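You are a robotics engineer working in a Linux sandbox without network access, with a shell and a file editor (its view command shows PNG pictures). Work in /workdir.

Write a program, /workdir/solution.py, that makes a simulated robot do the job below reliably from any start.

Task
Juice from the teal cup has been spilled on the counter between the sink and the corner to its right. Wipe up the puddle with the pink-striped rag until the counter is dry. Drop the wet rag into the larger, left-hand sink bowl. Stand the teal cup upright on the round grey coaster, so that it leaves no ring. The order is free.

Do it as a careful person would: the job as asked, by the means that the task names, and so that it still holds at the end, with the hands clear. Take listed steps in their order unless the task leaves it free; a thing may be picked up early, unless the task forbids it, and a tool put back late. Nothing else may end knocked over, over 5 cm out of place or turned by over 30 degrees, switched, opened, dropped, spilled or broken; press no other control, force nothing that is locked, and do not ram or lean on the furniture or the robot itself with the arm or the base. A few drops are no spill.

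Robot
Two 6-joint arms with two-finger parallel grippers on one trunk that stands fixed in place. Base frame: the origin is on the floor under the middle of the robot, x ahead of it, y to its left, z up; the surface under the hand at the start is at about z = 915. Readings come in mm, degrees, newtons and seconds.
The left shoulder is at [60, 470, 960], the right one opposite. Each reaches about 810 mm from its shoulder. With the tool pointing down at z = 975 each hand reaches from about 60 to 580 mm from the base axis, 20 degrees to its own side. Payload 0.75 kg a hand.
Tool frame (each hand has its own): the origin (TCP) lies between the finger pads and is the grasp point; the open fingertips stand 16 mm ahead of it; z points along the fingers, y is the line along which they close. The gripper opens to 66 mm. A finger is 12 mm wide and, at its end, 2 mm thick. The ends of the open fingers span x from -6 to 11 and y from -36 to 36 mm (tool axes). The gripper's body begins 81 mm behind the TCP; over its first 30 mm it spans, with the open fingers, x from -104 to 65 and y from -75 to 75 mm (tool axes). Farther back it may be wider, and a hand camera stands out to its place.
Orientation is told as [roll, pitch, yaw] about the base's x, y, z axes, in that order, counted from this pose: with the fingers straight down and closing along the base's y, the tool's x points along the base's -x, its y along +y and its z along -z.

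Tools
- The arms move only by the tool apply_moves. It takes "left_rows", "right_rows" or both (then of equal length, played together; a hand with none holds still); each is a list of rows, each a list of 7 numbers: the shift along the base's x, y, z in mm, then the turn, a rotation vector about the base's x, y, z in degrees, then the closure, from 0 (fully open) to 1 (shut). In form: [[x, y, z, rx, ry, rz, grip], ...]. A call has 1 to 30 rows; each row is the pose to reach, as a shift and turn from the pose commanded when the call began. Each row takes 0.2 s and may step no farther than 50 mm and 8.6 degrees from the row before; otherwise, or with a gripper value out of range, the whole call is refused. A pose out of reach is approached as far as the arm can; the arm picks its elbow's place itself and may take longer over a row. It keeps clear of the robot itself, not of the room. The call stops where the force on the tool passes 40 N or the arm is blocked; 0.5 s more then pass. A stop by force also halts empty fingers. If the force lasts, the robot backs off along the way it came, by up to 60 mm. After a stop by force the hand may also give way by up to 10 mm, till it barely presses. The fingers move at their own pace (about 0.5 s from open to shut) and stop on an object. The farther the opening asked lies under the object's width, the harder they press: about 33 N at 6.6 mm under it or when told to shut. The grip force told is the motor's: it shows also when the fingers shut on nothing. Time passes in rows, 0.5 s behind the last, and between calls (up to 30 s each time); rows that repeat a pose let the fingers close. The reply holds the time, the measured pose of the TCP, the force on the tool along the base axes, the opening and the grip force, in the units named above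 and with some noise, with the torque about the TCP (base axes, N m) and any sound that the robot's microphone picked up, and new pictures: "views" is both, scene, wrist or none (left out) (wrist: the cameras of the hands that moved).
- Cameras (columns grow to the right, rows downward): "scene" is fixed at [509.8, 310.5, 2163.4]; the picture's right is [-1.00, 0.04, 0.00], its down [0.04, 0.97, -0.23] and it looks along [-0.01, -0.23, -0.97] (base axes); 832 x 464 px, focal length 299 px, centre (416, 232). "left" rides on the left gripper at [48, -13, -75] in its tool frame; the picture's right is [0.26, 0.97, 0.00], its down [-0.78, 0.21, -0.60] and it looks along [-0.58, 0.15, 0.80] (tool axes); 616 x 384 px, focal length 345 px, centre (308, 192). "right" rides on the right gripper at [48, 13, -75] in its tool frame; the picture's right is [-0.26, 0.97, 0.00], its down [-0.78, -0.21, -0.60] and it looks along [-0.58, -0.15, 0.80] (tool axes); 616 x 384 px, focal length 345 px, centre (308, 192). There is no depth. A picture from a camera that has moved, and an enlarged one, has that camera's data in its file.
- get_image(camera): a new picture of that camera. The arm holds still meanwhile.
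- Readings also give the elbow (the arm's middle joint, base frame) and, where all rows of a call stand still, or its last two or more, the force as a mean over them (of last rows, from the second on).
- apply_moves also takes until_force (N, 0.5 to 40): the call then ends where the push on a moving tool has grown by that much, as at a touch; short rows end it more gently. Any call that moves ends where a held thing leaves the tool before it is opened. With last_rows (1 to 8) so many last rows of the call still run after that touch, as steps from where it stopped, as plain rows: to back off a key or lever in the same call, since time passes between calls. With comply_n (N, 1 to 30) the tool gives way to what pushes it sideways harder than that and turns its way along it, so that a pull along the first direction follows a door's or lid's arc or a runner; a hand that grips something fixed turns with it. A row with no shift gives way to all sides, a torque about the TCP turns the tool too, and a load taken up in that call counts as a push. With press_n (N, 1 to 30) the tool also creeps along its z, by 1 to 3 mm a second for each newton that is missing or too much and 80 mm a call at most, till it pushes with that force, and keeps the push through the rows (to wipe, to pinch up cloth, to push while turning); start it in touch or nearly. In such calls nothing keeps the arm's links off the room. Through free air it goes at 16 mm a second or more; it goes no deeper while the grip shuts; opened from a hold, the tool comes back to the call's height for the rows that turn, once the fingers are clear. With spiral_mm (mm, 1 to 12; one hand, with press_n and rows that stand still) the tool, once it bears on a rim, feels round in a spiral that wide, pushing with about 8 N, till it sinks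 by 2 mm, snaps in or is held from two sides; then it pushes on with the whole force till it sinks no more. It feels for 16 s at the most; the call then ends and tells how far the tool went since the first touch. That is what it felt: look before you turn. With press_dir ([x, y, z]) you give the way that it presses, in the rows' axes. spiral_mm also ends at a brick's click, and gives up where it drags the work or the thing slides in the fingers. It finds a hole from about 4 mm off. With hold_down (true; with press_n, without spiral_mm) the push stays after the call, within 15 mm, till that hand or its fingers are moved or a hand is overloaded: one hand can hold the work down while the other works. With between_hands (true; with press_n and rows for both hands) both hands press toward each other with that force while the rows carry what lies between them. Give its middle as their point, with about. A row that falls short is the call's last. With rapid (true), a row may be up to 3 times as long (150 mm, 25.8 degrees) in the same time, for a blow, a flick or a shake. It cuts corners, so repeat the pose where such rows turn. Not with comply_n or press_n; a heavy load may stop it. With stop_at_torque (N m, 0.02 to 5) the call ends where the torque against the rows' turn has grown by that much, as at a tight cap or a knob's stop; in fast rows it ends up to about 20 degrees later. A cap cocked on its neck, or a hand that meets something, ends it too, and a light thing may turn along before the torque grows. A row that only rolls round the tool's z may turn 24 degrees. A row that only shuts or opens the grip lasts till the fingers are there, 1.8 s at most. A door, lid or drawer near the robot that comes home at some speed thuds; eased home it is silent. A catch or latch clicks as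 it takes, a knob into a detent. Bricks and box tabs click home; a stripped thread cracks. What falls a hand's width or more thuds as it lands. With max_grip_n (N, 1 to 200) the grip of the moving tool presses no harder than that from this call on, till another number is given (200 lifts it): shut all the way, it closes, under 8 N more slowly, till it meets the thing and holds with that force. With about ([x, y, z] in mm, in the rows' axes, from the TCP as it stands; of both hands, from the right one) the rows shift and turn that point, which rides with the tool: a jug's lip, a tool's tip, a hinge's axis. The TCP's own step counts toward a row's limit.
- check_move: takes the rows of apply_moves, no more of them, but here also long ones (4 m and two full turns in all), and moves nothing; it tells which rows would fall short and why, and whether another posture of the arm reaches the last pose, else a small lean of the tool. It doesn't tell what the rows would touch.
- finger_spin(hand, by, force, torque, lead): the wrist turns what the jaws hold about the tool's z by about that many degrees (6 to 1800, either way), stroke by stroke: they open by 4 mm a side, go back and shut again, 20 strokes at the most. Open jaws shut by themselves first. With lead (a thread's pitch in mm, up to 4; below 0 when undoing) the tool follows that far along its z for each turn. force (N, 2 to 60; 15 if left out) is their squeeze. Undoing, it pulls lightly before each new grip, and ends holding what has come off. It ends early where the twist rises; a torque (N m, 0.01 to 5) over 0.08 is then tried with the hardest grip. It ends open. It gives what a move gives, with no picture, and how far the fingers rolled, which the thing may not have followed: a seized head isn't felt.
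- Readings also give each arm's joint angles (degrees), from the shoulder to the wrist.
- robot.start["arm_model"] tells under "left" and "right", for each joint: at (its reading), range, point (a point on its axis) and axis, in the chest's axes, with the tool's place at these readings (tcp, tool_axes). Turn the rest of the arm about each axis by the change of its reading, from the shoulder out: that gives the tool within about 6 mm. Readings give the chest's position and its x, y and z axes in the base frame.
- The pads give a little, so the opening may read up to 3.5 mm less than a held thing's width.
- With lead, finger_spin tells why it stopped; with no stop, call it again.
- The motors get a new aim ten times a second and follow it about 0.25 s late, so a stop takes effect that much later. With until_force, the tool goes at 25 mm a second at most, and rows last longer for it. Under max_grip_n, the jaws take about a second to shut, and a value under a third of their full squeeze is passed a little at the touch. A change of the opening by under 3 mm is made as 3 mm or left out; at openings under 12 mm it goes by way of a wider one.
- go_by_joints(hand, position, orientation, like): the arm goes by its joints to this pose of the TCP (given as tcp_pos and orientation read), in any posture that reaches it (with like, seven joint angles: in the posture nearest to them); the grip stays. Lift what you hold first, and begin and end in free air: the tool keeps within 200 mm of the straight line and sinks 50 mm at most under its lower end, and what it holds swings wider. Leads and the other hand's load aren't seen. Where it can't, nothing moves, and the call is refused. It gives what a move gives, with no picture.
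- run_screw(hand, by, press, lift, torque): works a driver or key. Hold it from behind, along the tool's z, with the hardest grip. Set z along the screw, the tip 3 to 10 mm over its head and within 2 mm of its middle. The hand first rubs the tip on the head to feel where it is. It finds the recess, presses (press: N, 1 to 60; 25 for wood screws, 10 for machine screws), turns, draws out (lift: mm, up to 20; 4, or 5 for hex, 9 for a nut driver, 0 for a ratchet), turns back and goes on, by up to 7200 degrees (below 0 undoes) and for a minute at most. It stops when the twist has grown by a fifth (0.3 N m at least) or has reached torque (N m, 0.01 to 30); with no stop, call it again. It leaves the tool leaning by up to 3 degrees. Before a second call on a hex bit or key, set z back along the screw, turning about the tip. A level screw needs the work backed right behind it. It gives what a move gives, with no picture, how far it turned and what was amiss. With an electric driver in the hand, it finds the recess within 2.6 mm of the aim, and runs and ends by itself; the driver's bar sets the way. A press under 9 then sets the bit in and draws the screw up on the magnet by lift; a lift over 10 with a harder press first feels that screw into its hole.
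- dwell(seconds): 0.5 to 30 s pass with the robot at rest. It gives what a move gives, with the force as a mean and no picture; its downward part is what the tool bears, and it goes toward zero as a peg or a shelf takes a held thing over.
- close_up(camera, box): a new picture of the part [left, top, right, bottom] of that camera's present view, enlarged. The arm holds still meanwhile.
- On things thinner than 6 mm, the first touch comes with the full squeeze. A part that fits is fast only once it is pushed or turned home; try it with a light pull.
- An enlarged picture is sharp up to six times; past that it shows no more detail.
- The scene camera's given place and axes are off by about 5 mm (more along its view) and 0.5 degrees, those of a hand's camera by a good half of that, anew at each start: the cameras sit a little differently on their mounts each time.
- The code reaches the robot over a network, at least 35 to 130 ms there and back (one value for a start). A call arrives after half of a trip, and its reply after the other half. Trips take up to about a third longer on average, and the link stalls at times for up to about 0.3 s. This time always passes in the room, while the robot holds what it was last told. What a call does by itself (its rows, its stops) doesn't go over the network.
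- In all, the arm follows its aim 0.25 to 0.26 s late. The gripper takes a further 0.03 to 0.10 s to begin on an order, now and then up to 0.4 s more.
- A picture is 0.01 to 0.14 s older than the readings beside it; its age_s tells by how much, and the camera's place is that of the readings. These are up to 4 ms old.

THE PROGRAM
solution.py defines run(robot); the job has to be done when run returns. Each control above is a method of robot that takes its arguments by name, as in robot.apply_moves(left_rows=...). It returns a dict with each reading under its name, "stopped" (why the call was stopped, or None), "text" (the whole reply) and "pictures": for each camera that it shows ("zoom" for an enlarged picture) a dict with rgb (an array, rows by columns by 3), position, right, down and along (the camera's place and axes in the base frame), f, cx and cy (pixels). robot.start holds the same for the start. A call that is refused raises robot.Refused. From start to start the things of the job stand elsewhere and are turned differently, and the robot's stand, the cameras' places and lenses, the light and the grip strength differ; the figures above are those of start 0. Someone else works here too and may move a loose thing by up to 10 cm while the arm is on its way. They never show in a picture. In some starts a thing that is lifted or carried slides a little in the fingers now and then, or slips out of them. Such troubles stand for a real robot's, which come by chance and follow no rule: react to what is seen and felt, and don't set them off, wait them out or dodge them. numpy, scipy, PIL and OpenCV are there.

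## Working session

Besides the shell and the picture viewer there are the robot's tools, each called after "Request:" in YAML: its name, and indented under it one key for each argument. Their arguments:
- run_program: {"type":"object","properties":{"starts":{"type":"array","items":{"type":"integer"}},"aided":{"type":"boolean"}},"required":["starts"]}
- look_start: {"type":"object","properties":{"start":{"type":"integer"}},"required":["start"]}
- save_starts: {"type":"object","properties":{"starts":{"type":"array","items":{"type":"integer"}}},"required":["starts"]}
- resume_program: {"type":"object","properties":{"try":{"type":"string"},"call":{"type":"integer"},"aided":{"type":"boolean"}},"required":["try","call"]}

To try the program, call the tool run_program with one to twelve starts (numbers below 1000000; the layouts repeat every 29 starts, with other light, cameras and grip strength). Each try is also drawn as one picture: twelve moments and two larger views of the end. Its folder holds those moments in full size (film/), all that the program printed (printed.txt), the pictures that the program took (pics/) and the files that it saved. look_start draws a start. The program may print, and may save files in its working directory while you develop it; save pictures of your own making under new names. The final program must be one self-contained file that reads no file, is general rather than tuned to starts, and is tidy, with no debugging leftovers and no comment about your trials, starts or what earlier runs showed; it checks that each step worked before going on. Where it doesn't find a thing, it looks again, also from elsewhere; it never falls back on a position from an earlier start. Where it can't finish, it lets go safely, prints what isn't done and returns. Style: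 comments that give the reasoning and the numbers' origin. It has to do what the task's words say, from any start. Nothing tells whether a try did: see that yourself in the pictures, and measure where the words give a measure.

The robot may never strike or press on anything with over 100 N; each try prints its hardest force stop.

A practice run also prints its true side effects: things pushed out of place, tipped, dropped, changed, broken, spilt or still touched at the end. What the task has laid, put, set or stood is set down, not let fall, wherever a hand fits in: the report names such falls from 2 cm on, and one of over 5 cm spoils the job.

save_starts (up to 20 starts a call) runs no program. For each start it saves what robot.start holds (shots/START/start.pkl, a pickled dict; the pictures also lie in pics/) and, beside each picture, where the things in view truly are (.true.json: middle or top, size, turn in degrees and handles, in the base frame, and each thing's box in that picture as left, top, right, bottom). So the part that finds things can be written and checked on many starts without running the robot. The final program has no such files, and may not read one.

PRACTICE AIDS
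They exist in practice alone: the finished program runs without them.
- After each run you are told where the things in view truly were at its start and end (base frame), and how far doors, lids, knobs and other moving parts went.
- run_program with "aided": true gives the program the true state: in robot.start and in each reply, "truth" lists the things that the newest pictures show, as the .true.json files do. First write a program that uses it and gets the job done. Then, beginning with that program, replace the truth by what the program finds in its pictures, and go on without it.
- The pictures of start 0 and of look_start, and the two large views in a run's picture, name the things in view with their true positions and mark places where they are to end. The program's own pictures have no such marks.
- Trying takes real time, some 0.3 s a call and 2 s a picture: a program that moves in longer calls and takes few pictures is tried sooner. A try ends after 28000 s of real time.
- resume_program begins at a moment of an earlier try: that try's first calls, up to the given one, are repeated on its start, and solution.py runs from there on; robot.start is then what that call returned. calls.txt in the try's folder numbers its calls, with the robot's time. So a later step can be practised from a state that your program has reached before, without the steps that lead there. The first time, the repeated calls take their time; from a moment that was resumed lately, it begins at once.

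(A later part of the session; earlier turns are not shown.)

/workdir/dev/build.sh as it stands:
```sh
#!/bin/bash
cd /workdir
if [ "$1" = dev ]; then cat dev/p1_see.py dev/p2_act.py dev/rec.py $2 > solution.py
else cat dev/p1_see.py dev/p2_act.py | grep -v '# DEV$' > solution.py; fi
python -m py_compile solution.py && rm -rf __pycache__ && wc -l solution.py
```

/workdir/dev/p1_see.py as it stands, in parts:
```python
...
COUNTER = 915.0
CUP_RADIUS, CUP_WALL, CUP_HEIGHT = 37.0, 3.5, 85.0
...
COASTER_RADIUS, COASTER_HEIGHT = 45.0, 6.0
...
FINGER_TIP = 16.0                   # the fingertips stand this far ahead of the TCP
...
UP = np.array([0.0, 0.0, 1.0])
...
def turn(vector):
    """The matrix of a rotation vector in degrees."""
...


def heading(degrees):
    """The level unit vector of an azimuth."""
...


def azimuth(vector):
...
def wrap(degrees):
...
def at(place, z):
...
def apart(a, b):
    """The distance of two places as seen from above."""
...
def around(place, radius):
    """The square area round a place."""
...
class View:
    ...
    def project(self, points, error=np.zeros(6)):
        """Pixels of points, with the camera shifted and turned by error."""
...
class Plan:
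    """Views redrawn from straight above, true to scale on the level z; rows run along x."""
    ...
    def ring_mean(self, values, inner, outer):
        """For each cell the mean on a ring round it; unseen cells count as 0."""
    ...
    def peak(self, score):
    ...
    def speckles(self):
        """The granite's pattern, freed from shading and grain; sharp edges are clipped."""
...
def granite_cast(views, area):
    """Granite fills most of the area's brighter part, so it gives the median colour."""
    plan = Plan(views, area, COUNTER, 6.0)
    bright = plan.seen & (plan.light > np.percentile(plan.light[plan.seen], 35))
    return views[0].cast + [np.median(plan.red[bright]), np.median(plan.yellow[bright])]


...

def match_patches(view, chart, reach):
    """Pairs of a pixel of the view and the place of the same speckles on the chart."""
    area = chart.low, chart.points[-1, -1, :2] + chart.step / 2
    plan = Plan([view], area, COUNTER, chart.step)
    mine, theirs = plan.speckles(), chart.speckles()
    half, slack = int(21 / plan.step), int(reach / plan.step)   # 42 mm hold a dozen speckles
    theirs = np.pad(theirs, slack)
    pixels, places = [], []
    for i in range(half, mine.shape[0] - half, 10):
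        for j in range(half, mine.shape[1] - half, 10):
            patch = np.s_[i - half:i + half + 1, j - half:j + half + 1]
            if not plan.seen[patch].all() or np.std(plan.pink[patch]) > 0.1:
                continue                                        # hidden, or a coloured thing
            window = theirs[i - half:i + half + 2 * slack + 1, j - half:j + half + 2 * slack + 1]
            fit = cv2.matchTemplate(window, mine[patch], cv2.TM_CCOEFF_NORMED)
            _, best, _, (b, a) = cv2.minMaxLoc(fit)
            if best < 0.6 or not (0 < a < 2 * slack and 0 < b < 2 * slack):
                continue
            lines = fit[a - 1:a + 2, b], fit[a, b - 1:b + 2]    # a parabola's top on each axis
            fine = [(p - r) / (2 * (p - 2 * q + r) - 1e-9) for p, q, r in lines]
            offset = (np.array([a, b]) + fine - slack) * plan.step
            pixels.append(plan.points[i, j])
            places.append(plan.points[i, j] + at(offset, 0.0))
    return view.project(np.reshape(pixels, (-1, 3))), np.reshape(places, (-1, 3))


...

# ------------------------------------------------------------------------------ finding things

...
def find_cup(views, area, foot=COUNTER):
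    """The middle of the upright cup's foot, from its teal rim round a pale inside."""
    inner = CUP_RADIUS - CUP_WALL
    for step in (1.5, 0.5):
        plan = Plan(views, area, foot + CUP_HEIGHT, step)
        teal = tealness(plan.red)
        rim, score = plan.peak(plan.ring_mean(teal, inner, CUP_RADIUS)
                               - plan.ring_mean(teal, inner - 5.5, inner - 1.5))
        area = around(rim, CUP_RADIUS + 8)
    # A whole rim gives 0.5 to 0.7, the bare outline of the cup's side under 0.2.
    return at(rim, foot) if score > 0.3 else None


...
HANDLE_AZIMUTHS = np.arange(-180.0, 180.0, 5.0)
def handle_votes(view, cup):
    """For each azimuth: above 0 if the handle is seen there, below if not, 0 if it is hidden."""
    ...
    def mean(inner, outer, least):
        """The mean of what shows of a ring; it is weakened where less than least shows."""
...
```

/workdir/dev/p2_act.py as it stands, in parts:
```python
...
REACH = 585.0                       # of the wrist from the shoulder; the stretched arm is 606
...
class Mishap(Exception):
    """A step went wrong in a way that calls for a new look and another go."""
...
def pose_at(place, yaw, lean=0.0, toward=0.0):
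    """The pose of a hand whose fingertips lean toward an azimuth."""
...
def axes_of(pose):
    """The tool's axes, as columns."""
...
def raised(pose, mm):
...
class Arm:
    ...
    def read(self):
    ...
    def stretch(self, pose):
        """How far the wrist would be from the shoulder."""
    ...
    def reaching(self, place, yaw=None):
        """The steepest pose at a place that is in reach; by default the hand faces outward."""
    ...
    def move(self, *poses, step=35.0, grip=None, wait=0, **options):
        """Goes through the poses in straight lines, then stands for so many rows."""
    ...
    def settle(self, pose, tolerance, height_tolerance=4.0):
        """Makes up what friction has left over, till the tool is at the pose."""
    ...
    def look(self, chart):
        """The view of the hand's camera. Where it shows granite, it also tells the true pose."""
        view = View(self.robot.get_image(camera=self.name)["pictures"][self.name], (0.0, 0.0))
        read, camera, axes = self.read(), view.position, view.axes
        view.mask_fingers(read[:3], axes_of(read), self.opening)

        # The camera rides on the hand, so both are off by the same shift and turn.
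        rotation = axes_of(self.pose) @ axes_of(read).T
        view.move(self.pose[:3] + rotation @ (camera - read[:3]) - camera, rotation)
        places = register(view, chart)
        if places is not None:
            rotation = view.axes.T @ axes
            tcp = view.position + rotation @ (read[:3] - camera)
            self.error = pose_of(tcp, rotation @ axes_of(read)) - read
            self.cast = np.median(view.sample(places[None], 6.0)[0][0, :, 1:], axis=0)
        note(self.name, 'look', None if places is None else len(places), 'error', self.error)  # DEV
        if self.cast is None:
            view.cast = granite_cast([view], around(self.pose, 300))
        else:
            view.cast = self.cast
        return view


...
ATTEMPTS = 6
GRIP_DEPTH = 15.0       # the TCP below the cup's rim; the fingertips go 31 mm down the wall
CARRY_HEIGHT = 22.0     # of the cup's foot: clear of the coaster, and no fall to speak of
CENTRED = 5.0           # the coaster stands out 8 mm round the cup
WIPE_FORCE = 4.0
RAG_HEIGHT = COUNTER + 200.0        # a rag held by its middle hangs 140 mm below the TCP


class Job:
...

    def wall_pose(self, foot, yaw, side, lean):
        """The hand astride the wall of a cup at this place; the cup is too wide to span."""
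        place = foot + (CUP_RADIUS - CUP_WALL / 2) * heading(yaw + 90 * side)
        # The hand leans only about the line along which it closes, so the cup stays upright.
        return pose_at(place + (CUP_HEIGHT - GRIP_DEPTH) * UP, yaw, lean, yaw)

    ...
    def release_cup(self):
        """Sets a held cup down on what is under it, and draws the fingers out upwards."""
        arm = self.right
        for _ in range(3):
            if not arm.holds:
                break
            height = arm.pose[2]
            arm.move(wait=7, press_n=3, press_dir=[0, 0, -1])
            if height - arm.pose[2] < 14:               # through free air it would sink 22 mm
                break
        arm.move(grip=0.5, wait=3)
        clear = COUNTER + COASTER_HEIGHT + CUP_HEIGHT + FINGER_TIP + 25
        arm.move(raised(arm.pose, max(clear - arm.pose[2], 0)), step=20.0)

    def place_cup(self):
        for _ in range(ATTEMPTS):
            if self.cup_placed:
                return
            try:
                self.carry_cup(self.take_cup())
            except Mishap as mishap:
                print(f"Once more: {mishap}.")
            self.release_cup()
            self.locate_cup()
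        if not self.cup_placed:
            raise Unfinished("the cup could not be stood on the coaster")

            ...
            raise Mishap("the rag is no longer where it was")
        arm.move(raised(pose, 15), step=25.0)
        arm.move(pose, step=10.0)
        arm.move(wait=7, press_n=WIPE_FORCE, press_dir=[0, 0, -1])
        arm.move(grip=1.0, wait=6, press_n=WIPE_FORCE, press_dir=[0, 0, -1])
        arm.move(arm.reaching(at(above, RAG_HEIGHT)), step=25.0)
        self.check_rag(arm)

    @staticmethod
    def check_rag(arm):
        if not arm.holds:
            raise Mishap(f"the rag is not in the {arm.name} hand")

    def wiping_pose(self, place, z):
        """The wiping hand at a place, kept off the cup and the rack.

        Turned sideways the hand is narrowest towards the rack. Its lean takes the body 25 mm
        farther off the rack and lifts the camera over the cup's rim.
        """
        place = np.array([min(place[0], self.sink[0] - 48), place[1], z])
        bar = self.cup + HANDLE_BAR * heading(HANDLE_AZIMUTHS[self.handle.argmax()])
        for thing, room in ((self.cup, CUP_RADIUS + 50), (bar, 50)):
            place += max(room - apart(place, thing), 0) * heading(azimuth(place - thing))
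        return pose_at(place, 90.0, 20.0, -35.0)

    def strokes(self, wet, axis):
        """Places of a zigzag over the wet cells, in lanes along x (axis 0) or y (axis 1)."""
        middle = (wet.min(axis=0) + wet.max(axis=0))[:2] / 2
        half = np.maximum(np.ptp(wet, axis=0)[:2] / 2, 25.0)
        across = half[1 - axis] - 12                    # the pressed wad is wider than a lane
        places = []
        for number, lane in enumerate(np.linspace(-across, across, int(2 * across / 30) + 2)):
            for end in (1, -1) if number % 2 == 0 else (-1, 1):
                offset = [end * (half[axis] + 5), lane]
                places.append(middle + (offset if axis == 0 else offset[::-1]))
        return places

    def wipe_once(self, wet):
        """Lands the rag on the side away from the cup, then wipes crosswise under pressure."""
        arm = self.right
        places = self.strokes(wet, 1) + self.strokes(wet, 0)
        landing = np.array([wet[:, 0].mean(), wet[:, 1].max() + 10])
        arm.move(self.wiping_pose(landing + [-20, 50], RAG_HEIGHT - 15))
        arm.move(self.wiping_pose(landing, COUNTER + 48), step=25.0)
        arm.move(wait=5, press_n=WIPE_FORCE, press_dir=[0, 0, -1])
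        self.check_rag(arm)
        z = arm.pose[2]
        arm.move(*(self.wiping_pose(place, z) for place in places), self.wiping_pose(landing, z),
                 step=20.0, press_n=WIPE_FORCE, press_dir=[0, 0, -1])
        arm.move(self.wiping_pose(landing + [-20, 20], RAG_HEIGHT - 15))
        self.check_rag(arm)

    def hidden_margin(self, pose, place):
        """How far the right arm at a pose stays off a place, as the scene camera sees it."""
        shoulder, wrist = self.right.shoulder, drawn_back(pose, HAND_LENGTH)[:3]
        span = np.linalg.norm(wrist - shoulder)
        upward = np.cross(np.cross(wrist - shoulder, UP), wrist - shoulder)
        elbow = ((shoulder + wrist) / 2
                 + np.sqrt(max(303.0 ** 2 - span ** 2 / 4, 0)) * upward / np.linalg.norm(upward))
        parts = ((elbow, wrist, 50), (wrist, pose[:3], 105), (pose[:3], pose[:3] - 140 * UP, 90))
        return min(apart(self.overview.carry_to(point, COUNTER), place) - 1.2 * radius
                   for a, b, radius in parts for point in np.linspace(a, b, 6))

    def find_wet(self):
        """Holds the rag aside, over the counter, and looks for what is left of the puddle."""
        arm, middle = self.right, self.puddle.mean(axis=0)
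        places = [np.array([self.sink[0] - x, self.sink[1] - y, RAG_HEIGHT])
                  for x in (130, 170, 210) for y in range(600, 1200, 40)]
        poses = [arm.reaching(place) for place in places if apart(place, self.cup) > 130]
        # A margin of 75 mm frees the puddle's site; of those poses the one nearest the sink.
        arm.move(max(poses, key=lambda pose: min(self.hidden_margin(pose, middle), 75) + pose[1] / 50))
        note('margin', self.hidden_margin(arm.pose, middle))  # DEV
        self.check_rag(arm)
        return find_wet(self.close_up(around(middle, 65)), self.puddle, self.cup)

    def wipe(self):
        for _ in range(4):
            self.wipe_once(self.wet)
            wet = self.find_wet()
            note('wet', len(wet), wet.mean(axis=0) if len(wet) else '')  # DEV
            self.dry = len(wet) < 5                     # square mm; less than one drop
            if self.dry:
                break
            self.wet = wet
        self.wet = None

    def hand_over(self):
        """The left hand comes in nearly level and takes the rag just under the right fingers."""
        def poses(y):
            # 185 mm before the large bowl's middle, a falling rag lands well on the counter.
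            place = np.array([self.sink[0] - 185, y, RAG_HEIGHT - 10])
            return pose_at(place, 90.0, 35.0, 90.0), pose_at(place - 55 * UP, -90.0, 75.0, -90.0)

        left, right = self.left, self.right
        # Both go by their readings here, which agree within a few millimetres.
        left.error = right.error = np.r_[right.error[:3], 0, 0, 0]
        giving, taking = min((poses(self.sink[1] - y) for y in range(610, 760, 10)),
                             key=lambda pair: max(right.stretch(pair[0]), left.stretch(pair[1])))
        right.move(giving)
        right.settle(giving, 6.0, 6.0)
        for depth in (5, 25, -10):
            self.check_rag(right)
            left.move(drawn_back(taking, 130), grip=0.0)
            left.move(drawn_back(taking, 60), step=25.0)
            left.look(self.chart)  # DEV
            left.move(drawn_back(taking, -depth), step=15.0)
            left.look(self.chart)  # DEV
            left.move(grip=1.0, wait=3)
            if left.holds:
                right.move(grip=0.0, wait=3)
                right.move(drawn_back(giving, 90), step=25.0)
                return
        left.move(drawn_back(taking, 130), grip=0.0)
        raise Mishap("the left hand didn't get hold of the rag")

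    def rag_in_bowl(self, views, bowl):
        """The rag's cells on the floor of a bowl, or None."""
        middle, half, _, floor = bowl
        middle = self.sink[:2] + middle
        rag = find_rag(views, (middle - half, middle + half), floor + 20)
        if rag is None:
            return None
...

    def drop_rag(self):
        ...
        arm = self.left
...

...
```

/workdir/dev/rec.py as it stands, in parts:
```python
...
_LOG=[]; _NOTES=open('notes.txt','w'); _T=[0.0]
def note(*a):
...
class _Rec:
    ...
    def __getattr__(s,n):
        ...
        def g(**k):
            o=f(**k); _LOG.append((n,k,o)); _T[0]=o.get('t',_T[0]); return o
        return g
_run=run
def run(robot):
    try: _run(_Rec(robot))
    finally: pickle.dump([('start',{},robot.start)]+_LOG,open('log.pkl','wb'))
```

View /workdir/dev/a.png

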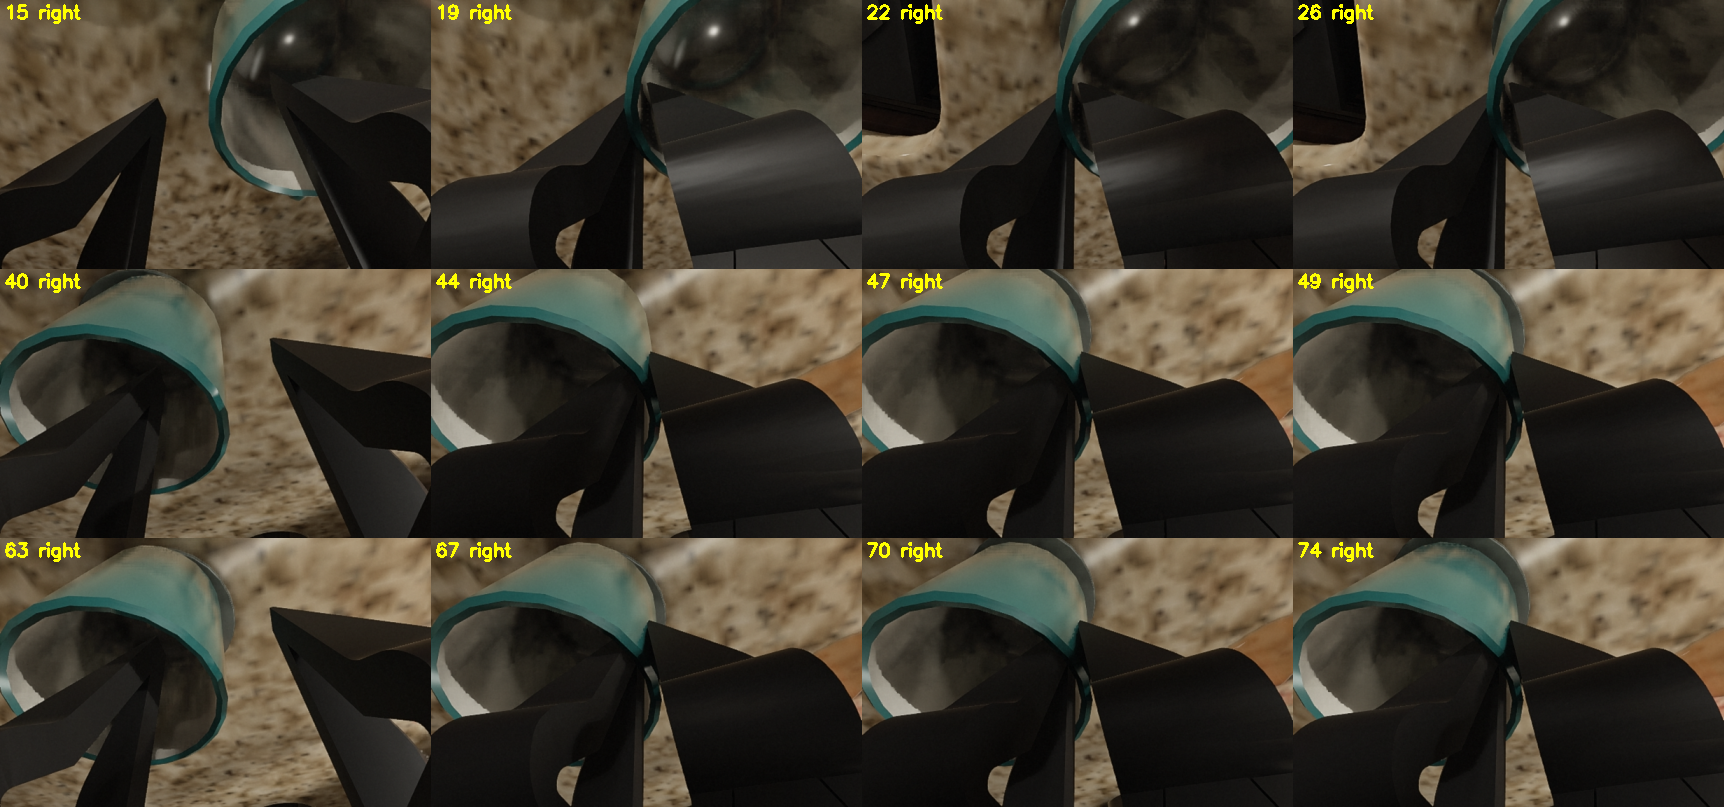

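```bash
cd /workdir && python - <<'EOF'
s=open('dev/p1_see.py').read()
s=s.replace('''    plan = Plan(views, area, COUNTER, 6.0)
    bright =''','''    plan = Plan(views, area, COUNTER, 6.0)
    if plan.seen.sum() < 100:
        return views[0].cast
    bright =''')
i=s.index('def match_patches'); j=s.index('# ------------------------------------------------------------------------------ finding things')
s=s[:i]+'''def match_patches(view, chart, size, reach):
    """Pairs of places: where the view shows a patch of speckles, and where the chart has it."""
    area = chart.low, chart.points[-1, -1, :2] + chart.step / 2
    plan = Plan([view], area, COUNTER, chart.step)
    half, slack = int(size / 2 / plan.step), int(reach / plan.step)
    mine, theirs = plan.speckles(), np.pad(chart.speckles(), slack)
    shown, true = [], []
    for i in range(half, mine.shape[0] - half, half * 2 // 3):
        for j in range(half, mine.shape[1] - half, half * 2 // 3):
            patch = np.s_[i - half:i + half + 1, j - half:j + half + 1]
            if not plan.seen[patch].all() or np.std(plan.pink[patch]) > 0.1:
                continue                                        # hidden, or a coloured thing
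            window = theirs[i - half:i + half + 2 * slack + 1, j - half:j + half + 2 * slack + 1]
            fit = cv2.matchTemplate(window, mine[patch], cv2.TM_CCOEFF_NORMED)
            _, best, _, (b, a) = cv2.minMaxLoc(fit)
            if best < 0.6 or not (0 < a < 2 * slack and 0 < b < 2 * slack):
                continue
            lines = fit[a - 1:a + 2, b], fit[a, b - 1:b + 2]    # a parabola's top on each axis
            fine = [(p - r) / (2 * (p - 2 * q + r) - 1e-9) for p, q, r in lines]
            offset = (np.array([a, b]) + fine - slack) * plan.step
            shown.append(plan.points[i, j])
            true.append(plan.points[i, j] + at(offset, 0.0))
    return np.reshape(shown, (-1, 3)), np.reshape(true, (-1, 3))


def register(view, chart):
    """Moves the view's camera to where it truly is. Returns the matched places, or None."""
    before = view.position, view.axes
    # A patch of 42 mm holds a dozen speckles. A reach of 54 mm covers the scene camera's error
    # and 6 degrees at the hand; the second pass refines.
    for reach in (54.0, 9.0):
        shown, places = match_patches(view, chart, 42.0, reach)
        pixels, agree = view.project(shown), None
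        if len(pixels) >= 15:
            _, agree = cv2.findHomography(pixels, places[:, :2], cv2.RANSAC, 2.5)
        if agree is None or agree.sum() < max(15, 0.4 * len(pixels)):
            view.position, view.axes = before
            return None
        pixels, places = pixels[agree.ravel() > 0], places[agree.ravel() > 0]
        # The weak pull towards no error (10 mm, 3 degrees) steadies a fit on few patches.
        error = least_squares(
            lambda e: np.r_[(view.project(places, e) - pixels).ravel(), e[:3] / 10, e[3:] / 3],
            np.zeros(6), loss="soft_l1").x
        view.move(error[:3], turn(error[3:]))
    return places


def register_shift(view, chart):
    """As register, for a nearly known camera that sees little granite: it is only shifted."""
    shown, places = match_patches(view, chart, 27.0, 12.0)
    if len(places) < 5:
        return None
    shift = np.median(places - shown, axis=0)
    agree = np.linalg.norm(places - shown - shift, axis=1) < 2.0
    if agree.sum() < max(5, 0.6 * len(agree)):
        return None
    view.move(shift, np.eye(3))
    return places[agree]


'''+s[j:]
s=s.replace('''        rim, score = plan.peak(plan.ring_mean(teal, inner, CUP_RADIUS)
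                               - plan.ring_mean(teal, inner - 5.5, inner - 1.5))
''','''        shows = plan.ring_mean(plan.seen, inner, CUP_RADIUS)    # the fingers may hide half of it
        rim, score = plan.peak((plan.ring_mean(teal, inner, CUP_RADIUS)
                                - plan.ring_mean(teal, inner - 5.5, inner - 1.5))
                               / np.maximum(shows, 0.55))
''')
open('dev/p1_see.py','w').write(s)

s=open('dev/p2_act.py').read()
s=s.replace('''        places = register(view, chart)
        if places is not None:
''','''        places = register(view, chart)
        if places is None and self.cast is not None:
            places = register_shift(view, chart)
        if places is not None:
''')
i=s.index('    def wall_pose('); j=s.index('    def place_cup(self):')
s=s[:i]+'''    @staticmethod
    def wall_pose(foot, yaw, lean):
        """The hand astride the wall of a cup at this place; the cup is too wide to span.

        The cup is on the side away from the camera, which so keeps half of the rim in view.
        The hand leans only about the line along which it closes, so the cup stays upright.
        """
        place = foot + (CUP_RADIUS - CUP_WALL / 2) * heading(yaw + 90)
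        return pose_at(place + (CUP_HEIGHT - GRIP_DEPTH) * UP, yaw, lean, yaw)

    def awkwardness(self, pose):
        """A cost, in mm, of a pose on the cup's wall."""
        body = np.array([(x, y, -81.0) for x, y in ((-104, -40), (-104, 40), (0, -75), (0, 75),
                                                    (80, -40), (80, 40))])
        back = (pose[:3] + body @ axes_of(pose).T)[:, 0].max()
        # The dish rack and the blender stand from 30 mm behind the large bowl's middle on.
        return (20 * max(self.right.stretch(raised(pose, HOVER)) - REACH, 0)
                + 3 * max(back - self.sink[0] - 15, 0)
                + 0.15 * abs(pose[5]) + np.linalg.norm(pose[3:5]))

    def choose_grasp(self):
        """Yaw and lean of the best grasp; 55 degrees keep the fingers off the handle."""
        handle = HANDLE_AZIMUTHS[self.handle.argmax()]
        grasps = [(yaw, lean) for yaw in range(-90, 121, 10) for lean in range(0, 25, 6)
                  if abs(wrap(yaw + 90 - handle)) > 55]
        return min(grasps, key=lambda grasp: self.awkwardness(self.wall_pose(self.cup, *grasp)))

    def look_at_cup(self):
        """Measures the cup anew with the hand's camera; tells how far it is from where it was."""
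        view = self.right.look(self.chart)
        cup = find_cup([view], around(self.cup, 150), self.cup[2])
        note('hand sees cup', cup)  # DEV
        if cup is None:
            raise Mishap("the cup is no longer where it was")
        moved, self.cup = apart(cup, self.cup), cup
        self.handle = 0.5 * self.handle + handle_votes(view, cup)
        return moved

    def take_cup(self):
        """Grips the cup's wall and returns the grasp."""
        arm = self.right
        # From 50 mm short of the cup and 90 mm over it, it shows whole between the open fingers.
        arm.move(arm.reaching(self.cup + [-50, 0, CUP_HEIGHT + 90], 0.0), grip=0.0)
        self.look_at_cup()
        for _ in range(ATTEMPTS):
            # Opened to 46 mm, the inner finger clears the far wall. Someone may move the cup,
            # so the hand goes down only where it is seen to stay.
            grasp = self.choose_grasp()
            arm.move(raised(self.wall_pose(self.cup, *grasp), HOVER), grip=0.3)
            if self.look_at_cup() > 5:
                continue
            over_rim = raised(self.wall_pose(self.cup, *grasp), GRIP_DEPTH + FINGER_TIP + 15)
            arm.settle(over_rim, 5.0, 6.0)
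            if self.look_at_cup() < 5:
                break
            arm.move(raised(over_rim, 25))
        else:
            raise Mishap("the cup doesn't stay in place")
        pose = self.wall_pose(self.cup, *grasp)
        note('grasp', grasp)  # DEV
        arm.move(pose, step=15.0)
        arm.settle(pose, 3.0)
        if self.look_at_cup() > 10:
            raise Mishap("the cup has moved under the hand")
        arm.move(grip=1.0, wait=4)
        if not (arm.holds and arm.opening < 12):
            raise Mishap("the fingers didn't close on the cup's wall")
        self.look_at_cup()                              # the pads turn it a little as they close
        return grasp

    def choose_turn(self, grasp):
        """By how much to turn the held cup, so that its handle ends out of the rag's way."""
        yaw, lean = grasp
        handle = HANDLE_AZIMUTHS[self.handle.argmax()]
        puddle = self.puddle.mean(axis=0)

        def cost(new_yaw):
            facing = abs(wrap(handle + new_yaw - yaw - azimuth(puddle - self.coaster))) < 75
            in_the_way = facing and not self.dry and apart(puddle, self.coaster) < 200
            return (self.awkwardness(self.wall_pose(self.coaster, new_yaw, lean))
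                    + 0.3 * abs(new_yaw - yaw) + 100 * in_the_way)

        return min(range(-120, 121, 10), key=cost) - yaw

    def carrying_pose(self, foot, degrees=0.0):
        """The pose that takes the held cup from where it was last seen to a place, turned."""
        pose, rotation = self.right.pose, turn(degrees * UP)
        return np.r_[foot + rotation @ (pose[:3] - self.cup), rotation[:2, :2] @ pose[3:5],
                     pose[5] + degrees]

    def press_down(self):
        """Lowers the held cup till it bears on what is under it."""
        arm = self.right
        for _ in range(3):
            height = arm.pose[2]
            arm.move(wait=7, press_n=3, press_dir=-UP)
            if height - arm.pose[2] < 14:               # through free air it would sink 22 mm
                break

    def carry_cup(self, grasp):
        """Carries the held cup low over the counter and stands it on the coaster's middle."""
        arm, degrees, level = self.right, self.choose_turn(grasp), COUNTER + CARRY_HEIGHT
        lifted = self.carrying_pose(at(self.cup, level))
        # The hand turns only on the second half, away from the things at the back.
        halfway = self.carrying_pose(at((self.cup + self.coaster) / 2, level))
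        goal = self.carrying_pose(self.coaster, degrees)
        arm.move(lifted, step=10.0)
        arm.settle(lifted, 15.0)
        arm.move(halfway, step=20.0)
        arm.settle(halfway, 15.0, 8.0)
        arm.move(raised(goal, level - self.coaster[2]), step=20.0)
        for _ in range(3):
            if not arm.holds:
                raise Mishap("the cup has slipped out of the fingers")
            arm.look(self.chart)
            arm.settle(raised(goal, 11), 2.0, 5.0)
            arm.settle(raised(goal, 5), 2.0)
            self.press_down()
            # Standing, the cup is upright and its rim at a known level, however it hung before.
            self.cup = self.coaster
            if self.look_at_cup() < CENTRED / 2:
                return
            goal = self.carrying_pose(self.coaster)
            arm.settle(raised(arm.pose, 10), 15.0)

    def release_cup(self):
        """Opens the hand, once a held cup stands, and draws the fingers out upwards."""
        arm = self.right
        if arm.holds:
            self.press_down()
        arm.move(grip=0.5, wait=3)
        clear = COUNTER + COASTER_HEIGHT + CUP_HEIGHT + FINGER_TIP + 35
        arm.move(raised(arm.pose, max(clear - arm.pose[2], 0)), step=20.0)

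'''+s[j:]
s=s.replace("press_dir=-UP","press_dir=DOWN").replace("press_dir=[0, 0, -1]","press_dir=DOWN")
s=s.replace('''CARRY_HEIGHT =''','''HOVER = 70.0            # over that grip the fingertips clear the rim by twice the arm's sag
CARRY_HEIGHT =''')
s=s.replace('''WIPE_FORCE = 4.0
''','''WIPE_FORCE = 4.0
DOWN = [0.0, 0.0, -1.0]
''')
open('dev/p2_act.py','w').write(s)
s=open('dev/rec.py').read()
s=s.replace("o=f(**k); _LOG.append((n,k,o)); _T[0]=o.get('t',_T[0]); return o","""o=f(**k); _LOG.append((n,k,o)); _T[0]=o.get('t',_T[0])
            tr=o.get('truth') if n!='apply_moves' else None
            for t in (tr['things'] if isinstance(tr,dict) else tr or []):
                if t['name']=='teal coffee cup': note('      TRUE cup',(np.array(t['centre'])-18*heading(t['yaw']))[:2],'foot',t.get('foot_top_z'),'yaw',t['yaw'],'tilt',t.get('tilt'))
            return o""")
open('dev/rec.py','w').write(s)
EOF
dev/build.sh dev
```

```text
1043 solution.py
```

Request:
run_program:
  starts: [0,2,7,24]

```text
start 0: the program ran to its end; ended at 177 s after 173 calls; force stops 0; side effects: none; picture: runs/010_start0/film.png
truly, at the start (base frame, mm): pink rag middle [489.0, -141.0, 922.0], its own corners [[526.0, -26.0, 920.0], [613.0, -119.0, 918.0], [492.0, -276.0, 919.0], [357.0, -130.0, 919.0]], 86% lying open; sink middle [643.0, 534.0, 775.0], turned -90.0 degrees; teal coffee cup middle [592.0, -565.0, 958.0], turned 179.0 degrees; slate coaster middle [384.0, -520.0, 918.0], turned -56.0 degrees; blue sponge middle [600.0, 313.0, 889.0]; fork middle [688.0, 748.0, 1026.0], turned -90.0 degrees; fork middle [703.0, 749.0, 1025.0], turned -90.0 degrees; frosted food box middle [760.0, -328.0, 1005.0], turned -90.0 degrees; fork middle [673.0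, 777.0, 1024.0], turned 90.0 degrees; long red box lid middle [760.0, -284.0, 1005.0], turned -90.0 degrees; red box lid middle [755.0, -260.0, 991.0], turned -90.0 degrees
truly, at the end (base frame, mm): pink rag middle [489.0, -141.0, 922.0], its own corners [[526.0, -26.0, 920.0], [613.0, -119.0, 918.0], [492.0, -276.0, 919.0], [357.0, -130.0, 919.0]], 86% lying open; sink middle [643.0, 534.0, 775.0], turned -90.0 degrees; teal coffee cup middle [385.0, -512.0, 964.0], turned 165.0 degrees; slate coaster middle [385.0, -520.0, 918.0], turned -56.0 degrees
truly, parts that move: blender beater turns from 0 (shut) to 360 (open) degrees: 0 at the start, 0 to 0 on the way, 0 at the end
Once more: the cup is no longer where it was.
Once more: the cup is no longer where it was.
Stopped: the cup could not be stood on the coaster.
cup False dry False rag False

start 2: the program ran to its end; ended at 135 s after 100 calls; force stops 0; side effects: rag was laid on the spill, not wiped over it; picture: runs/010_start2/film.png
truly, at the start (base frame, mm): pink rag middle [389.0, -41.0, 922.0], its own corners [[426.0, 74.0, 920.0], [513.0, -19.0, 918.0], [392.0, -176.0, 919.0], [257.0, -30.0, 919.0]], 86% lying open; sink middle [543.0, 634.0, 775.0], turned -90.0 degrees; teal coffee cup middle [522.0, -573.0, 958.0], turned 0.0 degrees; slate coaster middle [461.0, -388.0, 918.0], turned 57.0 degrees; frosted food box middle [660.0, -228.0, 1005.0], turned -90.0 degrees; dessert spoon middle [598.0, 66.0, 1008.0], turned 92.0 degrees; long red box lid middle [660.0, -184.0, 1005.0], turned -90.0 degrees; dessert spoon middle [612.0, 66.0, 1008.0], turned 93.0 degrees; red box lid middle [655.0, -160.0, 991.0], turned -90.0 degrees; dessert spoon middle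 [627.0, 66.0, 1008.0], turned 93.0 degrees; dessert spoon middle [641.0, 66.0, 1008.0], turned 94.0 degrees; red beaker middle [636.0, -51.0, 968.0], turned -92.0 degrees; blender lid middle [710.0, -405.0, 1159.0], turned -98.0 degrees; small steel bowl middle [672.0, -58.0, 1039.0], turned -67.0 degrees; blender jug middle [706.0, -432.0, 1030.0], turned -98.0 degrees; blender beater middle [710.0, -405.0, 951.0], turned to 0.0 degrees (shut 0.0, open 360.0)
truly, at the end (base frame, mm): pink rag middle [388.0, -41.0, 921.0], its own corners [[420.0, 78.0, 920.0], [515.0, -23.0, 918.0], [390.0, -177.0, 919.0], [254.0, -32.0, 919.0]], 89% lying open; sink middle [543.0, 634.0, 775.0], turned -90.0 degrees; teal coffee cup middle [476.0, -392.0, 964.0], turned -7.0 degrees; slate coaster middle [461.0, -388.0, 918.0], turned 57.0 degrees; dessert spoon middle [598.0, 66.0, 1008.0], turned 92.0 degrees; dessert spoon middle [612.0, 66.0, 1008.0], turned 93.0 degrees; red beaker middle [636.0, -51.0, 968.0], turned -92.0 degrees; dessert spoon middle [627.0, 66.0, 1008.0], turned 93.0 degrees; small steel bowl middle [672.0, -58.0, 1039.0], turned -67.0 degrees; dessert spoon middle [641.0, 66.0, 1008.0], turned 94.0 degrees; red box lid middle [655.0, -160.0, 991.0], turned -90.0 degrees; long red box lid middle [660.0, -184.0, 1005.0], turned -90.0 degrees; frosted food box middle [660.0, -228.0, 1005.0], turned -90.0 degrees; white dish rack middle [700.0, -100.0, 978.0], turned -90.0 degrees; cream plate middle [739.0, -48.0, 1036.0], turned -90.0 degrees; white plastic bowl middle [784.0, -41.0, 1050.0], turned -89.0 degrees
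truly, parts that move: blender beater turns from 0 (shut) to 360 (open) degrees: 0 at the start, 0 to 0 on the way, 0 at the end
Once more: the rag is not in the right hand.
Once more: the rag is not in the right hand.
Once more: the rag is not in the right hand.
Once more: the rag is not in the right hand.
Once more: the rag is not in the right hand.
Once more: the rag is not in the right hand.
Stopped: the rag kept getting away.
cup True dry False rag False

start 7: the program ran to its end; ended at 138 s after 96 calls; force stops 0; side effects: none; picture: runs/010_start7/film.png
truly, at the start (base frame, mm): pink rag middle [389.0, -41.0, 922.0], its own corners [[426.0, 74.0, 920.0], [513.0, -19.0, 918.0], [392.0, -176.0, 919.0], [257.0, -30.0, 919.0]], 86% lying open; sink middle [543.0, 634.0, 775.0], turned -90.0 degrees; teal coffee cup middle [490.0, -511.0, 958.0], turned -70.0 degrees; slate coaster middle [371.0, -447.0, 918.0], turned 178.0 degrees; blue sponge middle [500.0, 413.0, 889.0]; frosted food box middle [660.0, -228.0, 1005.0], turned -90.0 degrees; long red box lid middle [660.0, -184.0, 1005.0], turned -90.0 degrees; red box lid middle [655.0, -160.0, 991.0], turned -90.0 degrees; swivel spout middle [746.0, 512.0, 1137.0], turned to 0.0 degrees (shut -49.0, open 21.0); red beaker middle [636.0, -51.0, 968.0], turned -92.0 degrees; small steel bowl middle [672.0, -58.0, 1039.0], turned -67.0 degrees; white dish rack middle [700.0, -100.0, 978.0], turned -90.0 degrees; dessert spoon middle [598.0, 66.0, 1008.0], turned 92.0 degrees; blender jug middle [706.0, -432.0, 1030.0], turned -98.0 degrees; dessert spoon middle [612.0, 66.0, 1008.0], turned 93.0 degrees; blender beater middle [710.0, -405.0, 951.0], turned to 0.0 degrees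 (shut 0.0, open 360.0)
truly, at the end (base frame, mm): pink rag middle [512.0, 584.0, 692.0], its own corners [[434.0, 561.0, 695.0], [476.0, 523.0, 692.0], [475.0, 638.0, 689.0], [431.0, 611.0, 684.0]], 38% lying open; sink middle [543.0, 634.0, 775.0], turned -90.0 degrees; teal coffee cup middle [378.0, -463.0, 964.0], turned -76.0 degrees; slate coaster middle [371.0, -447.0, 918.0], turned 178.0 degrees; dishwasher power button middle [253.0, -380.0, 853.0], slid to -0.0 (shut 0.0, open 3.0)
truly, parts that move: swivel spout turns from -49 (shut) to 21 (open) degrees: 0 at the start, 0 to 0 on the way, 0 at the end; blender beater turns from 0 (shut) to 360 (open) degrees: 0 at the start, 0 to 0 on the way, 0 at the end; dishwasher power button slides from 0 (shut) to 3 (open) mm: -0 at the start, -0 to -0 on the way, -0 at the end
cup True dry True rag True

start 24: the program ran to its end; ended at 117 s after 83 calls; force stops 0; side effects: none; picture: runs/010_start24/film.png
truly, at the start (base frame, mm): pink rag middle [389.0, -41.0, 922.0], its own corners [[426.0, 74.0, 920.0], [513.0, -20.0, 918.0], [391.0, -176.0, 919.0], [257.0, -31.0, 919.0]], 86% lying open; sink middle [543.0, 634.0, 775.0], turned -90.0 degrees; teal coffee cup middle [519.0, -385.0, 958.0], turned -82.0 degrees; slate coaster middle [394.0, -383.0, 918.0], turned -18.0 degrees; dessert spoon middle [598.0, 66.0, 1008.0], turned 92.0 degrees; dessert spoon middle [613.0, 66.0, 1008.0], turned 93.0 degrees; dessert spoon middle [627.0, 66.0, 1008.0], turned 93.0 degrees; dessert spoon middle [641.0, 66.0, 1008.0], turned 94.0 degrees; red beaker middle [636.0, -51.0, 968.0], turned -92.0 degrees; small steel bowl middle [672.0, -58.0, 1039.0], turned -67.0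 degrees; long red box lid middle [660.0, -184.0, 1005.0], turned -90.0 degrees; frosted food box middle [660.0, -228.0, 1005.0], turned -90.0 degrees; red box lid middle [655.0, -160.0, 991.0], turned -90.0 degrees
truly, at the end (base frame, mm): pink rag middle [515.0, 631.0, 696.0], its own corners [[450.0, 679.0, 689.0], [459.0, 628.0, 685.0], [473.0, 613.0, 682.0], [455.0, 602.0, 682.0]], 32% lying open; sink middle [543.0, 634.0, 775.0], turned -90.0 degrees; teal coffee cup middle [383.0, -391.0, 964.0], turned -146.0 degrees; slate coaster middle [394.0, -383.0, 918.0], turned -18.0 degrees; dishwasher power button middle [252.0, -380.0, 853.0], slid to -0.0 (shut 0.0, open 3.0); dishwasher start button middle [252.0, -420.0, 853.0], slid to -0.0 (shut 0.0, open 3.0)
truly, parts that move: blender beater turns from 0 (shut) to 360 (open) degrees: 0 at the start, 0 to 0 on the way, 0 at the end; swivel spout turns from -49 (shut) to 21 (open) degrees: 0 at the start, 0 to 0 on the way, 0 at the end; dishwasher power button slides from 0 (shut) to 3 (open) mm: -0 at the start, -0 to -0 on the way, -0 at the end; dishwasher start button slides from 0 (shut) to 3 (open) mm: -0 at the start, -0 to -0 on the way, -0 at the end
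cup True dry True rag True
```

```bash
cd /workdir && cat > dev/n.sh <<'EOF'
#!/bin/bash
# n.sh run from to [grep]
sed -E 's/F \[[^]]*\]//; s/, .press_dir.*\}//; s/  +/ /g; s/\. / /g' /workdir/runs/$1/notes.txt | awk -v a=$2 -v b=$3 '$1>=a && $1<=b' | grep -Ev "${4:-peak}" | cut -c1-150
EOF
chmod +x dev/n.sh; dev/n.sh 010_start0 8 66 'peak find_cup 1.5|peak find_coa'; echo; dev/n.sh 010_start2 40 62
```

```text
8 5.8 peak find_cup 0.50 [ 600 -559.5] 0.58
8 5.8 cup [ 600 -559.5 915 ] coaster [ 376 -514.5 921 ] off 228.48 handle -180.00
9 11.2 right 17 goal [ 550 -559.5 1090 -1.1 -5.9 0 ] at [ 548.1 -555.6 1087.8 -0.7 -5.9 0.7] open 65.90 
10 11.2 right look 45 error [-10.9 3.8 -3.3 -0 1.7 2.4]
10 11.2 peak find_cup 0.50 [ 598 -560.5] 0.59
10 11.2 hand sees cup [ 598 -560.5 915 ]
11 13.4 right 7 goal [ 580.4 -530 1055 12 -20.8 30 ] at [ 582.4 -530.9 1036.3 12.5 -18.4 29.3] open 46.00 
12 13.4 right look 37 error [-7.3 5.8 -4.9 0 2 2.5]
12 13.4 peak find_cup 0.50 [ 603 -641.5] 0.35
12 13.4 hand sees cup [ 603 -641.5 915 ]
13 14.7 right 3 goal [ 585.4 -611 1055 12 -20.8 30 ] at [ 582.9 -611 1060.8 12.3 -21.3 29.9] open 46.00 
14 14.7 right look 22 error [-5.9 7.2 -5 0.5 2.3 2.7]
14 14.7 peak find_cup 0.50 [ 605.5 -644 ] 0.62
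14 14.7 hand sees cup [ 605.5 -644 915 ]
15 16.3 right 4 goal [ 587.9 -613.5 1031 12 -20.8 30 ] at [ 588.7 -613.6 1032.2 12.3 -21.2 30 ] open 46.00 
16 16.3 right look 57 error [-4.6 7.7 -5 0.5 2.3 2.7]
16 16.3 peak find_cup 0.50 [ 604 -643.5] 0.77
16 16.3 hand sees cup [ 604 -643.5 915 ]
16 16.3 grasp (30, 24)
17 17.9 right 4 goal [ 586.4 -613 985 12 -20.8 30 ] at [ 587.1 -613.8 980 12.2 -20.4 30.2] open 46.00 
18 18.7 right 1 goal [ 586.4 -613 985 12 -20.8 30 ] at [ 586.5 -613.5 977.5 12.2 -20.3 29.8] open 46.00 
19 19.4 right 1 goal [ 586.4 -613 985 12 -20.8 30 ] at [ 585.3 -613.7 977.6 12.1 -19.9 29.7] open 46.00 
20 20.2 right 1 goal [ 586.4 -613 985 12 -20.8 30 ] at [ 586.5 -613 982.6 12.1 -20.5 30.1] open 46.00 
21 20.2 right look 13 error [-4.8 8.2 -5 0.5 2.3 2.7]
21 20.2 peak find_cup 0.50 [ 583.5 -629 ] 0.23
21 20.2 hand sees cup None
22 21.8 right 3 goal [ 586.2 -612.5 983.8 12.1 -20.7 30 ] at [ 587 -612.5 985.2 12.1 -20.6 30.1] open 33.00 
23 23.1 right 4 goal [ 587 -612.5 1057 12.1 -20.6 30.1] at [ 587.9 -611.8 1077.5 11.4 -22.6 30.5] open 33.00 
24 27.5 right 19 goal [ 60.2 -229.8 1150 0 0 60 ] at [ 61.2 -228.9 1166.7 0.2 -2.2 60.6] open 65.90 
26 27.5 peak find_cup 0.50 [ 604 -642.] 0.49
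26 27.5 found upright cup [ 604 -642 915.] 1
26 27.5 found coaster [ 376 -514 921.] 1
27 27.5 peak find_cup 0.50 [ 605 -644.] 0.54
27 27.5 cup [ 605 -644 915.] coaster [ 376 -514 921.] off 263.33 handle -180.00
28 32.6 right 19 goal [ 555 -644 1090 -5 -14.1 -0 ] at [ 552.9 -640.4 1091.7 -5.2 -14.3 0.9] open 65.90 
29 32.6 right look 27 error [-8.2 5.5 -1.4 0.4 2.4 2.4]
29 32.6 peak find_cup 0.50 [ 605 -642.5] 0.47
29 32.6 hand sees cup [ 605 -642.5 915 ]
30 34.8 right 7 goal [ 587.4 -612 1055 12 -20.8 30 ] at [ 586.6 -611.6 1062.7 11.8 -20.9 29.9] open 46.00 
31 34.8 right look 18 error [-7.2 5.2 -4.4 0.5 2.2 2.6]
31 34.8 peak find_cup 0.50 [ 605 -644.] 0.64
31 34.8 hand sees cup [ 605 -644 915.]
32 36.2 right 3 goal [ 587.4 -613.5 1031 12 -20.8 30 ] at [ 588.5 -614.7 1025.7 12.6 -20.6 29.9] open 46.00 
33 36.2 right look 52 error [-6.3 6.9 -4.4 0.5 2.2 2.6]
33 36.2 peak find_cup 0.50 [ 602.5 -644.5] 0.74
33 36.2 hand sees cup [ 602.5 -644.5 915 ]
33 36.2 grasp (30, 24)
34 37.5 right 3 goal [ 584.9 -614 985 12 -20.8 30 ] at [ 585.2 -614.4 974.9 12.6 -19.7 30 ] open 46.00 
35 38.5 right 2 goal [ 584.9 -614 985 12 -20.8 30 ] at [ 585.5 -614.6 975.1 12.4 -20.1 29.9] open 46.00 
36 39.4 right 1 goal [ 584.9 -614 985 12 -20.8 30 ] at [ 583.6 -614.6 982.4 12 -20.4 29.5] open 46.00 
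37 39.4 right look 21 error [-8 7.3 -4.4 0.5 2.2 2.6]
37 39.4 peak find_cup 0.50 [ 540 -600.5] 0.22
37 39.4 hand sees cup None
38 40.9 right 3 goal [ 582.5 -614 983.7 12 -20.6 29.8] at [ 581.9 -614.4 983.6 11.8 -20.6 29.5] open 33.00 
39 42.3 right 4 goal [ 581.9 -614.4 1057 11.8 -20.6 29.5] at [ 583.3 -615.2 1074.7 11.1 -22.5 29.9] open 33.00 
40 46.7 right 19 goal [ 60.2 -229.8 1150 0 0 60 ] at [ 60.5 -231.5 1163 -0.1 -2.2 60.5] open 65.90 
42 46.7 peak find_cup 0.50 [ 604 -642.] 0.49
42 46.7 found upright cup [ 604 -642 915.] 1
42 46.7 found coaster [ 376 -514.5 921 ] 1
43 46.7 peak find_cup 0.50 [ 605 -643.5] 0.54
43 46.7 cup [ 605 -643.5 915 ] coaster [ 376 -514.5 921 ] off 262.83 handle -180.00
44 51.8 right 19 goal [ 555 -643.5 1090 -5 -14.2 0 ] at [ 551.7 -638.6 1094 -5.1 -13.9 0.7] open 65.90 
45 51.8 right look 26 error [-8.1 5.2 -1 0.5 2.5 2.3]
45 51.8 peak find_cup 0.50 [ 605.5 -643 ] 0.48
45 51.8 hand sees cup [ 605.5 -643 915 ]
46 53.9 right 7 goal [ 587.9 -612.5 1055 12 -20.8 30 ] at [ 589 -612.2 1059.3 12 -21 29.5] open 46.00 
47 53.9 right look 16 error [-7.2 5.4 -4.4 0.5 2.2 2.6]
47 53.9 peak find_cup 0.50 [ 605 -644.5] 0.64
47 53.9 hand sees cup [ 605 -644.5 915 ]
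48 55.3 right 3 goal [ 587.4 -614 1031 12 -20.8 30 ] at [ 588.7 -614 1023.5 12.6 -20.2 30.3] open 46.00 
49 56.1 right 1 goal [ 587.4 -614 1031 12 -20.8 30 ] at [ 588.2 -615.2 1022.4 12.3 -20.1 30.1] open 46.00 
50 57.0 right 1 goal [ 587.4 -614 1031 12 -20.8 30 ] at [ 587.2 -615.2 1022 12 -19.7 29.4] open 46.00 
51 57.9 right 1 goal [ 587.4 -614 1031 12 -20.8 30 ] at [ 587.2 -613.4 1033.2 12.1 -21.1 30.1] open 46.00 
52 57.9 right look 65 error [-6.5 6.6 -4.4 0.5 2.2 2.6]
52 57.9 peak find_cup 0.50 [ 603 -645.] 0.66
52 57.9 hand sees cup [ 603 -645 915.]
52 57.9 grasp (30, 24)
53 59.5 right 4 goal [ 585.4 -614.5 985 12 -20.8 30 ] at [ 584.7 -612.9 988.5 12.1 -21.2 30.3] open 46.00 
54 59.5 right look 27 error [-6.3 7.3 -4.4 0.5 2.2 2.6]
54 59.5 peak find_cup 0.50 [ 601.5 -644.5] 0.32
54 59.5 hand sees cup [ 601.5 -644.5 915 ]
55 61.5 right 4 goal [ 585.3 -613 986.7 12.1 -21 30.1] at [ 584 -613.1 988.8 12 -21.1 30.2] open 4.40 
56 61.5 right look 25 error [-6.9 6.7 -4.4 0.5 2.2 2.6]
56 61.5 peak find_cup 0.50 [ 594 -643.] 0.33
56 61.5 hand sees cup [ 594 -643 915.]
57 62.9 right 3 goal [ 583.4 -613.7 1010.8 12 -21.1 30.2] at [ 582.4 -613.1 1008.2 12.4 -20.7 30.1] open 4.20 
58 64.9 right 7 goal [ 474.4 -549.4 1010.8 12 -21.1 30.2] at [ 476.6 -551.4 1018.7 11.7 -21.1 30.3] open 4.20 
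59 66.9 right 7 goal [ 365.4 -485.2 1010.8 12 -21.1 30.2] at [ 366 -484.3 1023.6 11.6 -22 30.5] open 4.20 
60 66.9 right look 67 error [-5.7 3.8 -4.4 0.5 2.2 2.6]
61 68.0 right 2 goal [ 365.4 -485.2 1005.8 12 -21.1 30.2] at [ 363.1 -486.2 1009.5 11.5 -21.8 30.1] open 4.20 
62 68.8 right 1 goal [ 365.4 -485.2 1005.8 12 -21.1 30.2] at [ 363.7 -483.9 1009.2 12.1 -22 30.3] open 4.20 
63 69.7 right 1 goal [ 365.4 -485.2 1005.8 12 -21.1 30.2] at [ 364.5 -483.8 1003.4 12 -20.9 30.1] open 4.20 
64 71.6 right 7 goal [ 364.9 -484.5 1004.6 12 -21 30.2] at [ 366.4 -484.8 997 11.6 -21.1 30.1] open 4.20 {'press_n': 3 
65 71.6 right look 27 error [-6 4.7 -4.4 0.5 2.2 2.6]
65 71.6 peak find_cup 0.50 [ 376.5 -515 ] 0.33
65 71.6 hand sees cup [ 376.5 -515 921 ]
66 73.8 right 7 goal [ 366.1 -483.9 997 11.6 -21.1 30.1] at [ 366.9 -483.4 995.7 11.8 -21.3 30 ] open 4.20 {'press_n': 3 

40 45.4 right look 79 error [ 5.4 13.6 -11.6 -0.7 0.6 3.5]
40 45.4 pinch [386 -32 921.] seen (4036, np.float64(1.0))
41 47.0 right 4 goal [386 -32 964 0 0 53.3] at [384 -30.9 970.2 0.3 -0.8 53.4] open 65.60 
42 48.1 right 2 goal [386 -32 949 0 0 53.3] at [384.7 -31.7 951 -0.1 -0.1 53 ] open 65.60 
43 50.2 right 7 goal [385.3 -31.8 950 -0.1 -0 53.2] at [384.8 -31.9 929.8 -0 -0.2 53.1] open 65.60 {'press_n': 4.0 
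44 52.4 right 6 goal [384.8 -31.9 929.8 -0 -0.2 53.1] at [385.5 -31.9 922 0.2 -0.4 53.1] open 0.00 {'press_n': 4.0 
45 54.6 right 8 goal [ 371.1 -52.1 1115 12 -9 53.3] at [ 374.8 -48.3 1090.2 9.6 -7.1 53.4] open 0.00 
46 57.4 right 11 goal [ 60.1 -230 1150 0 0 60 ] at [ 60.8 -226.5 1160.7 0.8 -1.1 59.9] open 65.60 
49 57.4 found rag [386.1 -30.5 921 ] 7263
50 61.5 right 12 goal [ 371.1 -50.1 1051 2.4 -1.8 53.5] at [ 366.7 -55.9 1053.6 2.7 -1.8 53.5] open 65.60 
51 61.5 right look 79 error [ 4.8 14 -11.4 -0.7 0.6 3.5]
51 61.5 pinch [386 -30 921.] seen (4617, np.float64(1.0))
52 63.2 right 4 goal [386 -30 964 0 0 53.5] at [385.5 -32.2 970.4 0.8 -0.3 53.6] open 65.60 
53 64.2 right 2 goal [386 -30 949 0 0 53.5] at [386.1 -31.5 952.6 0.4 0 53.6] open 65.60 
54 66.2 right 7 goal [386 -30.7 950.8 0.2 0 53.5] at [386.2 -31 931.1 0.4 0 53.6] open 65.60 {'press_n': 4.0 
55 68.5 right 6 goal [386.2 -31 931.1 0.4 0 53.6] at [387 -30.5 922.3 0.5 -0.2 53.6] open 0.00 {'press_n': 4.0 
56 70.7 right 8 goal [ 371.1 -50.1 1115 12.1 -8.9 53.5] at [ 372.8 -47.8 1089 9.5 -7.1 53.6] open 0.00 
57 73.5 right 11 goal [ 60.1 -230 1150 0 0 60 ] at [ 57.5 -229 1158.4 0.6 -1 59.7] open 65.80 
60 73.5 found rag [386.2 -30.5 921 ] 7273
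61 77.7 right 12 goal [ 371.1 -50.1 1051 2.4 -1.8 53.5] at [ 368.2 -51.9 1054.8 2.5 -1.8 53.4] open 65.80 
62 77.7 right look 76 error [ 4.6 14.3 -11.2 -0.8 0.6 3.5]
62 77.7 pinch [386 -30 921.] seen (4486, np.float64(1.0))
```

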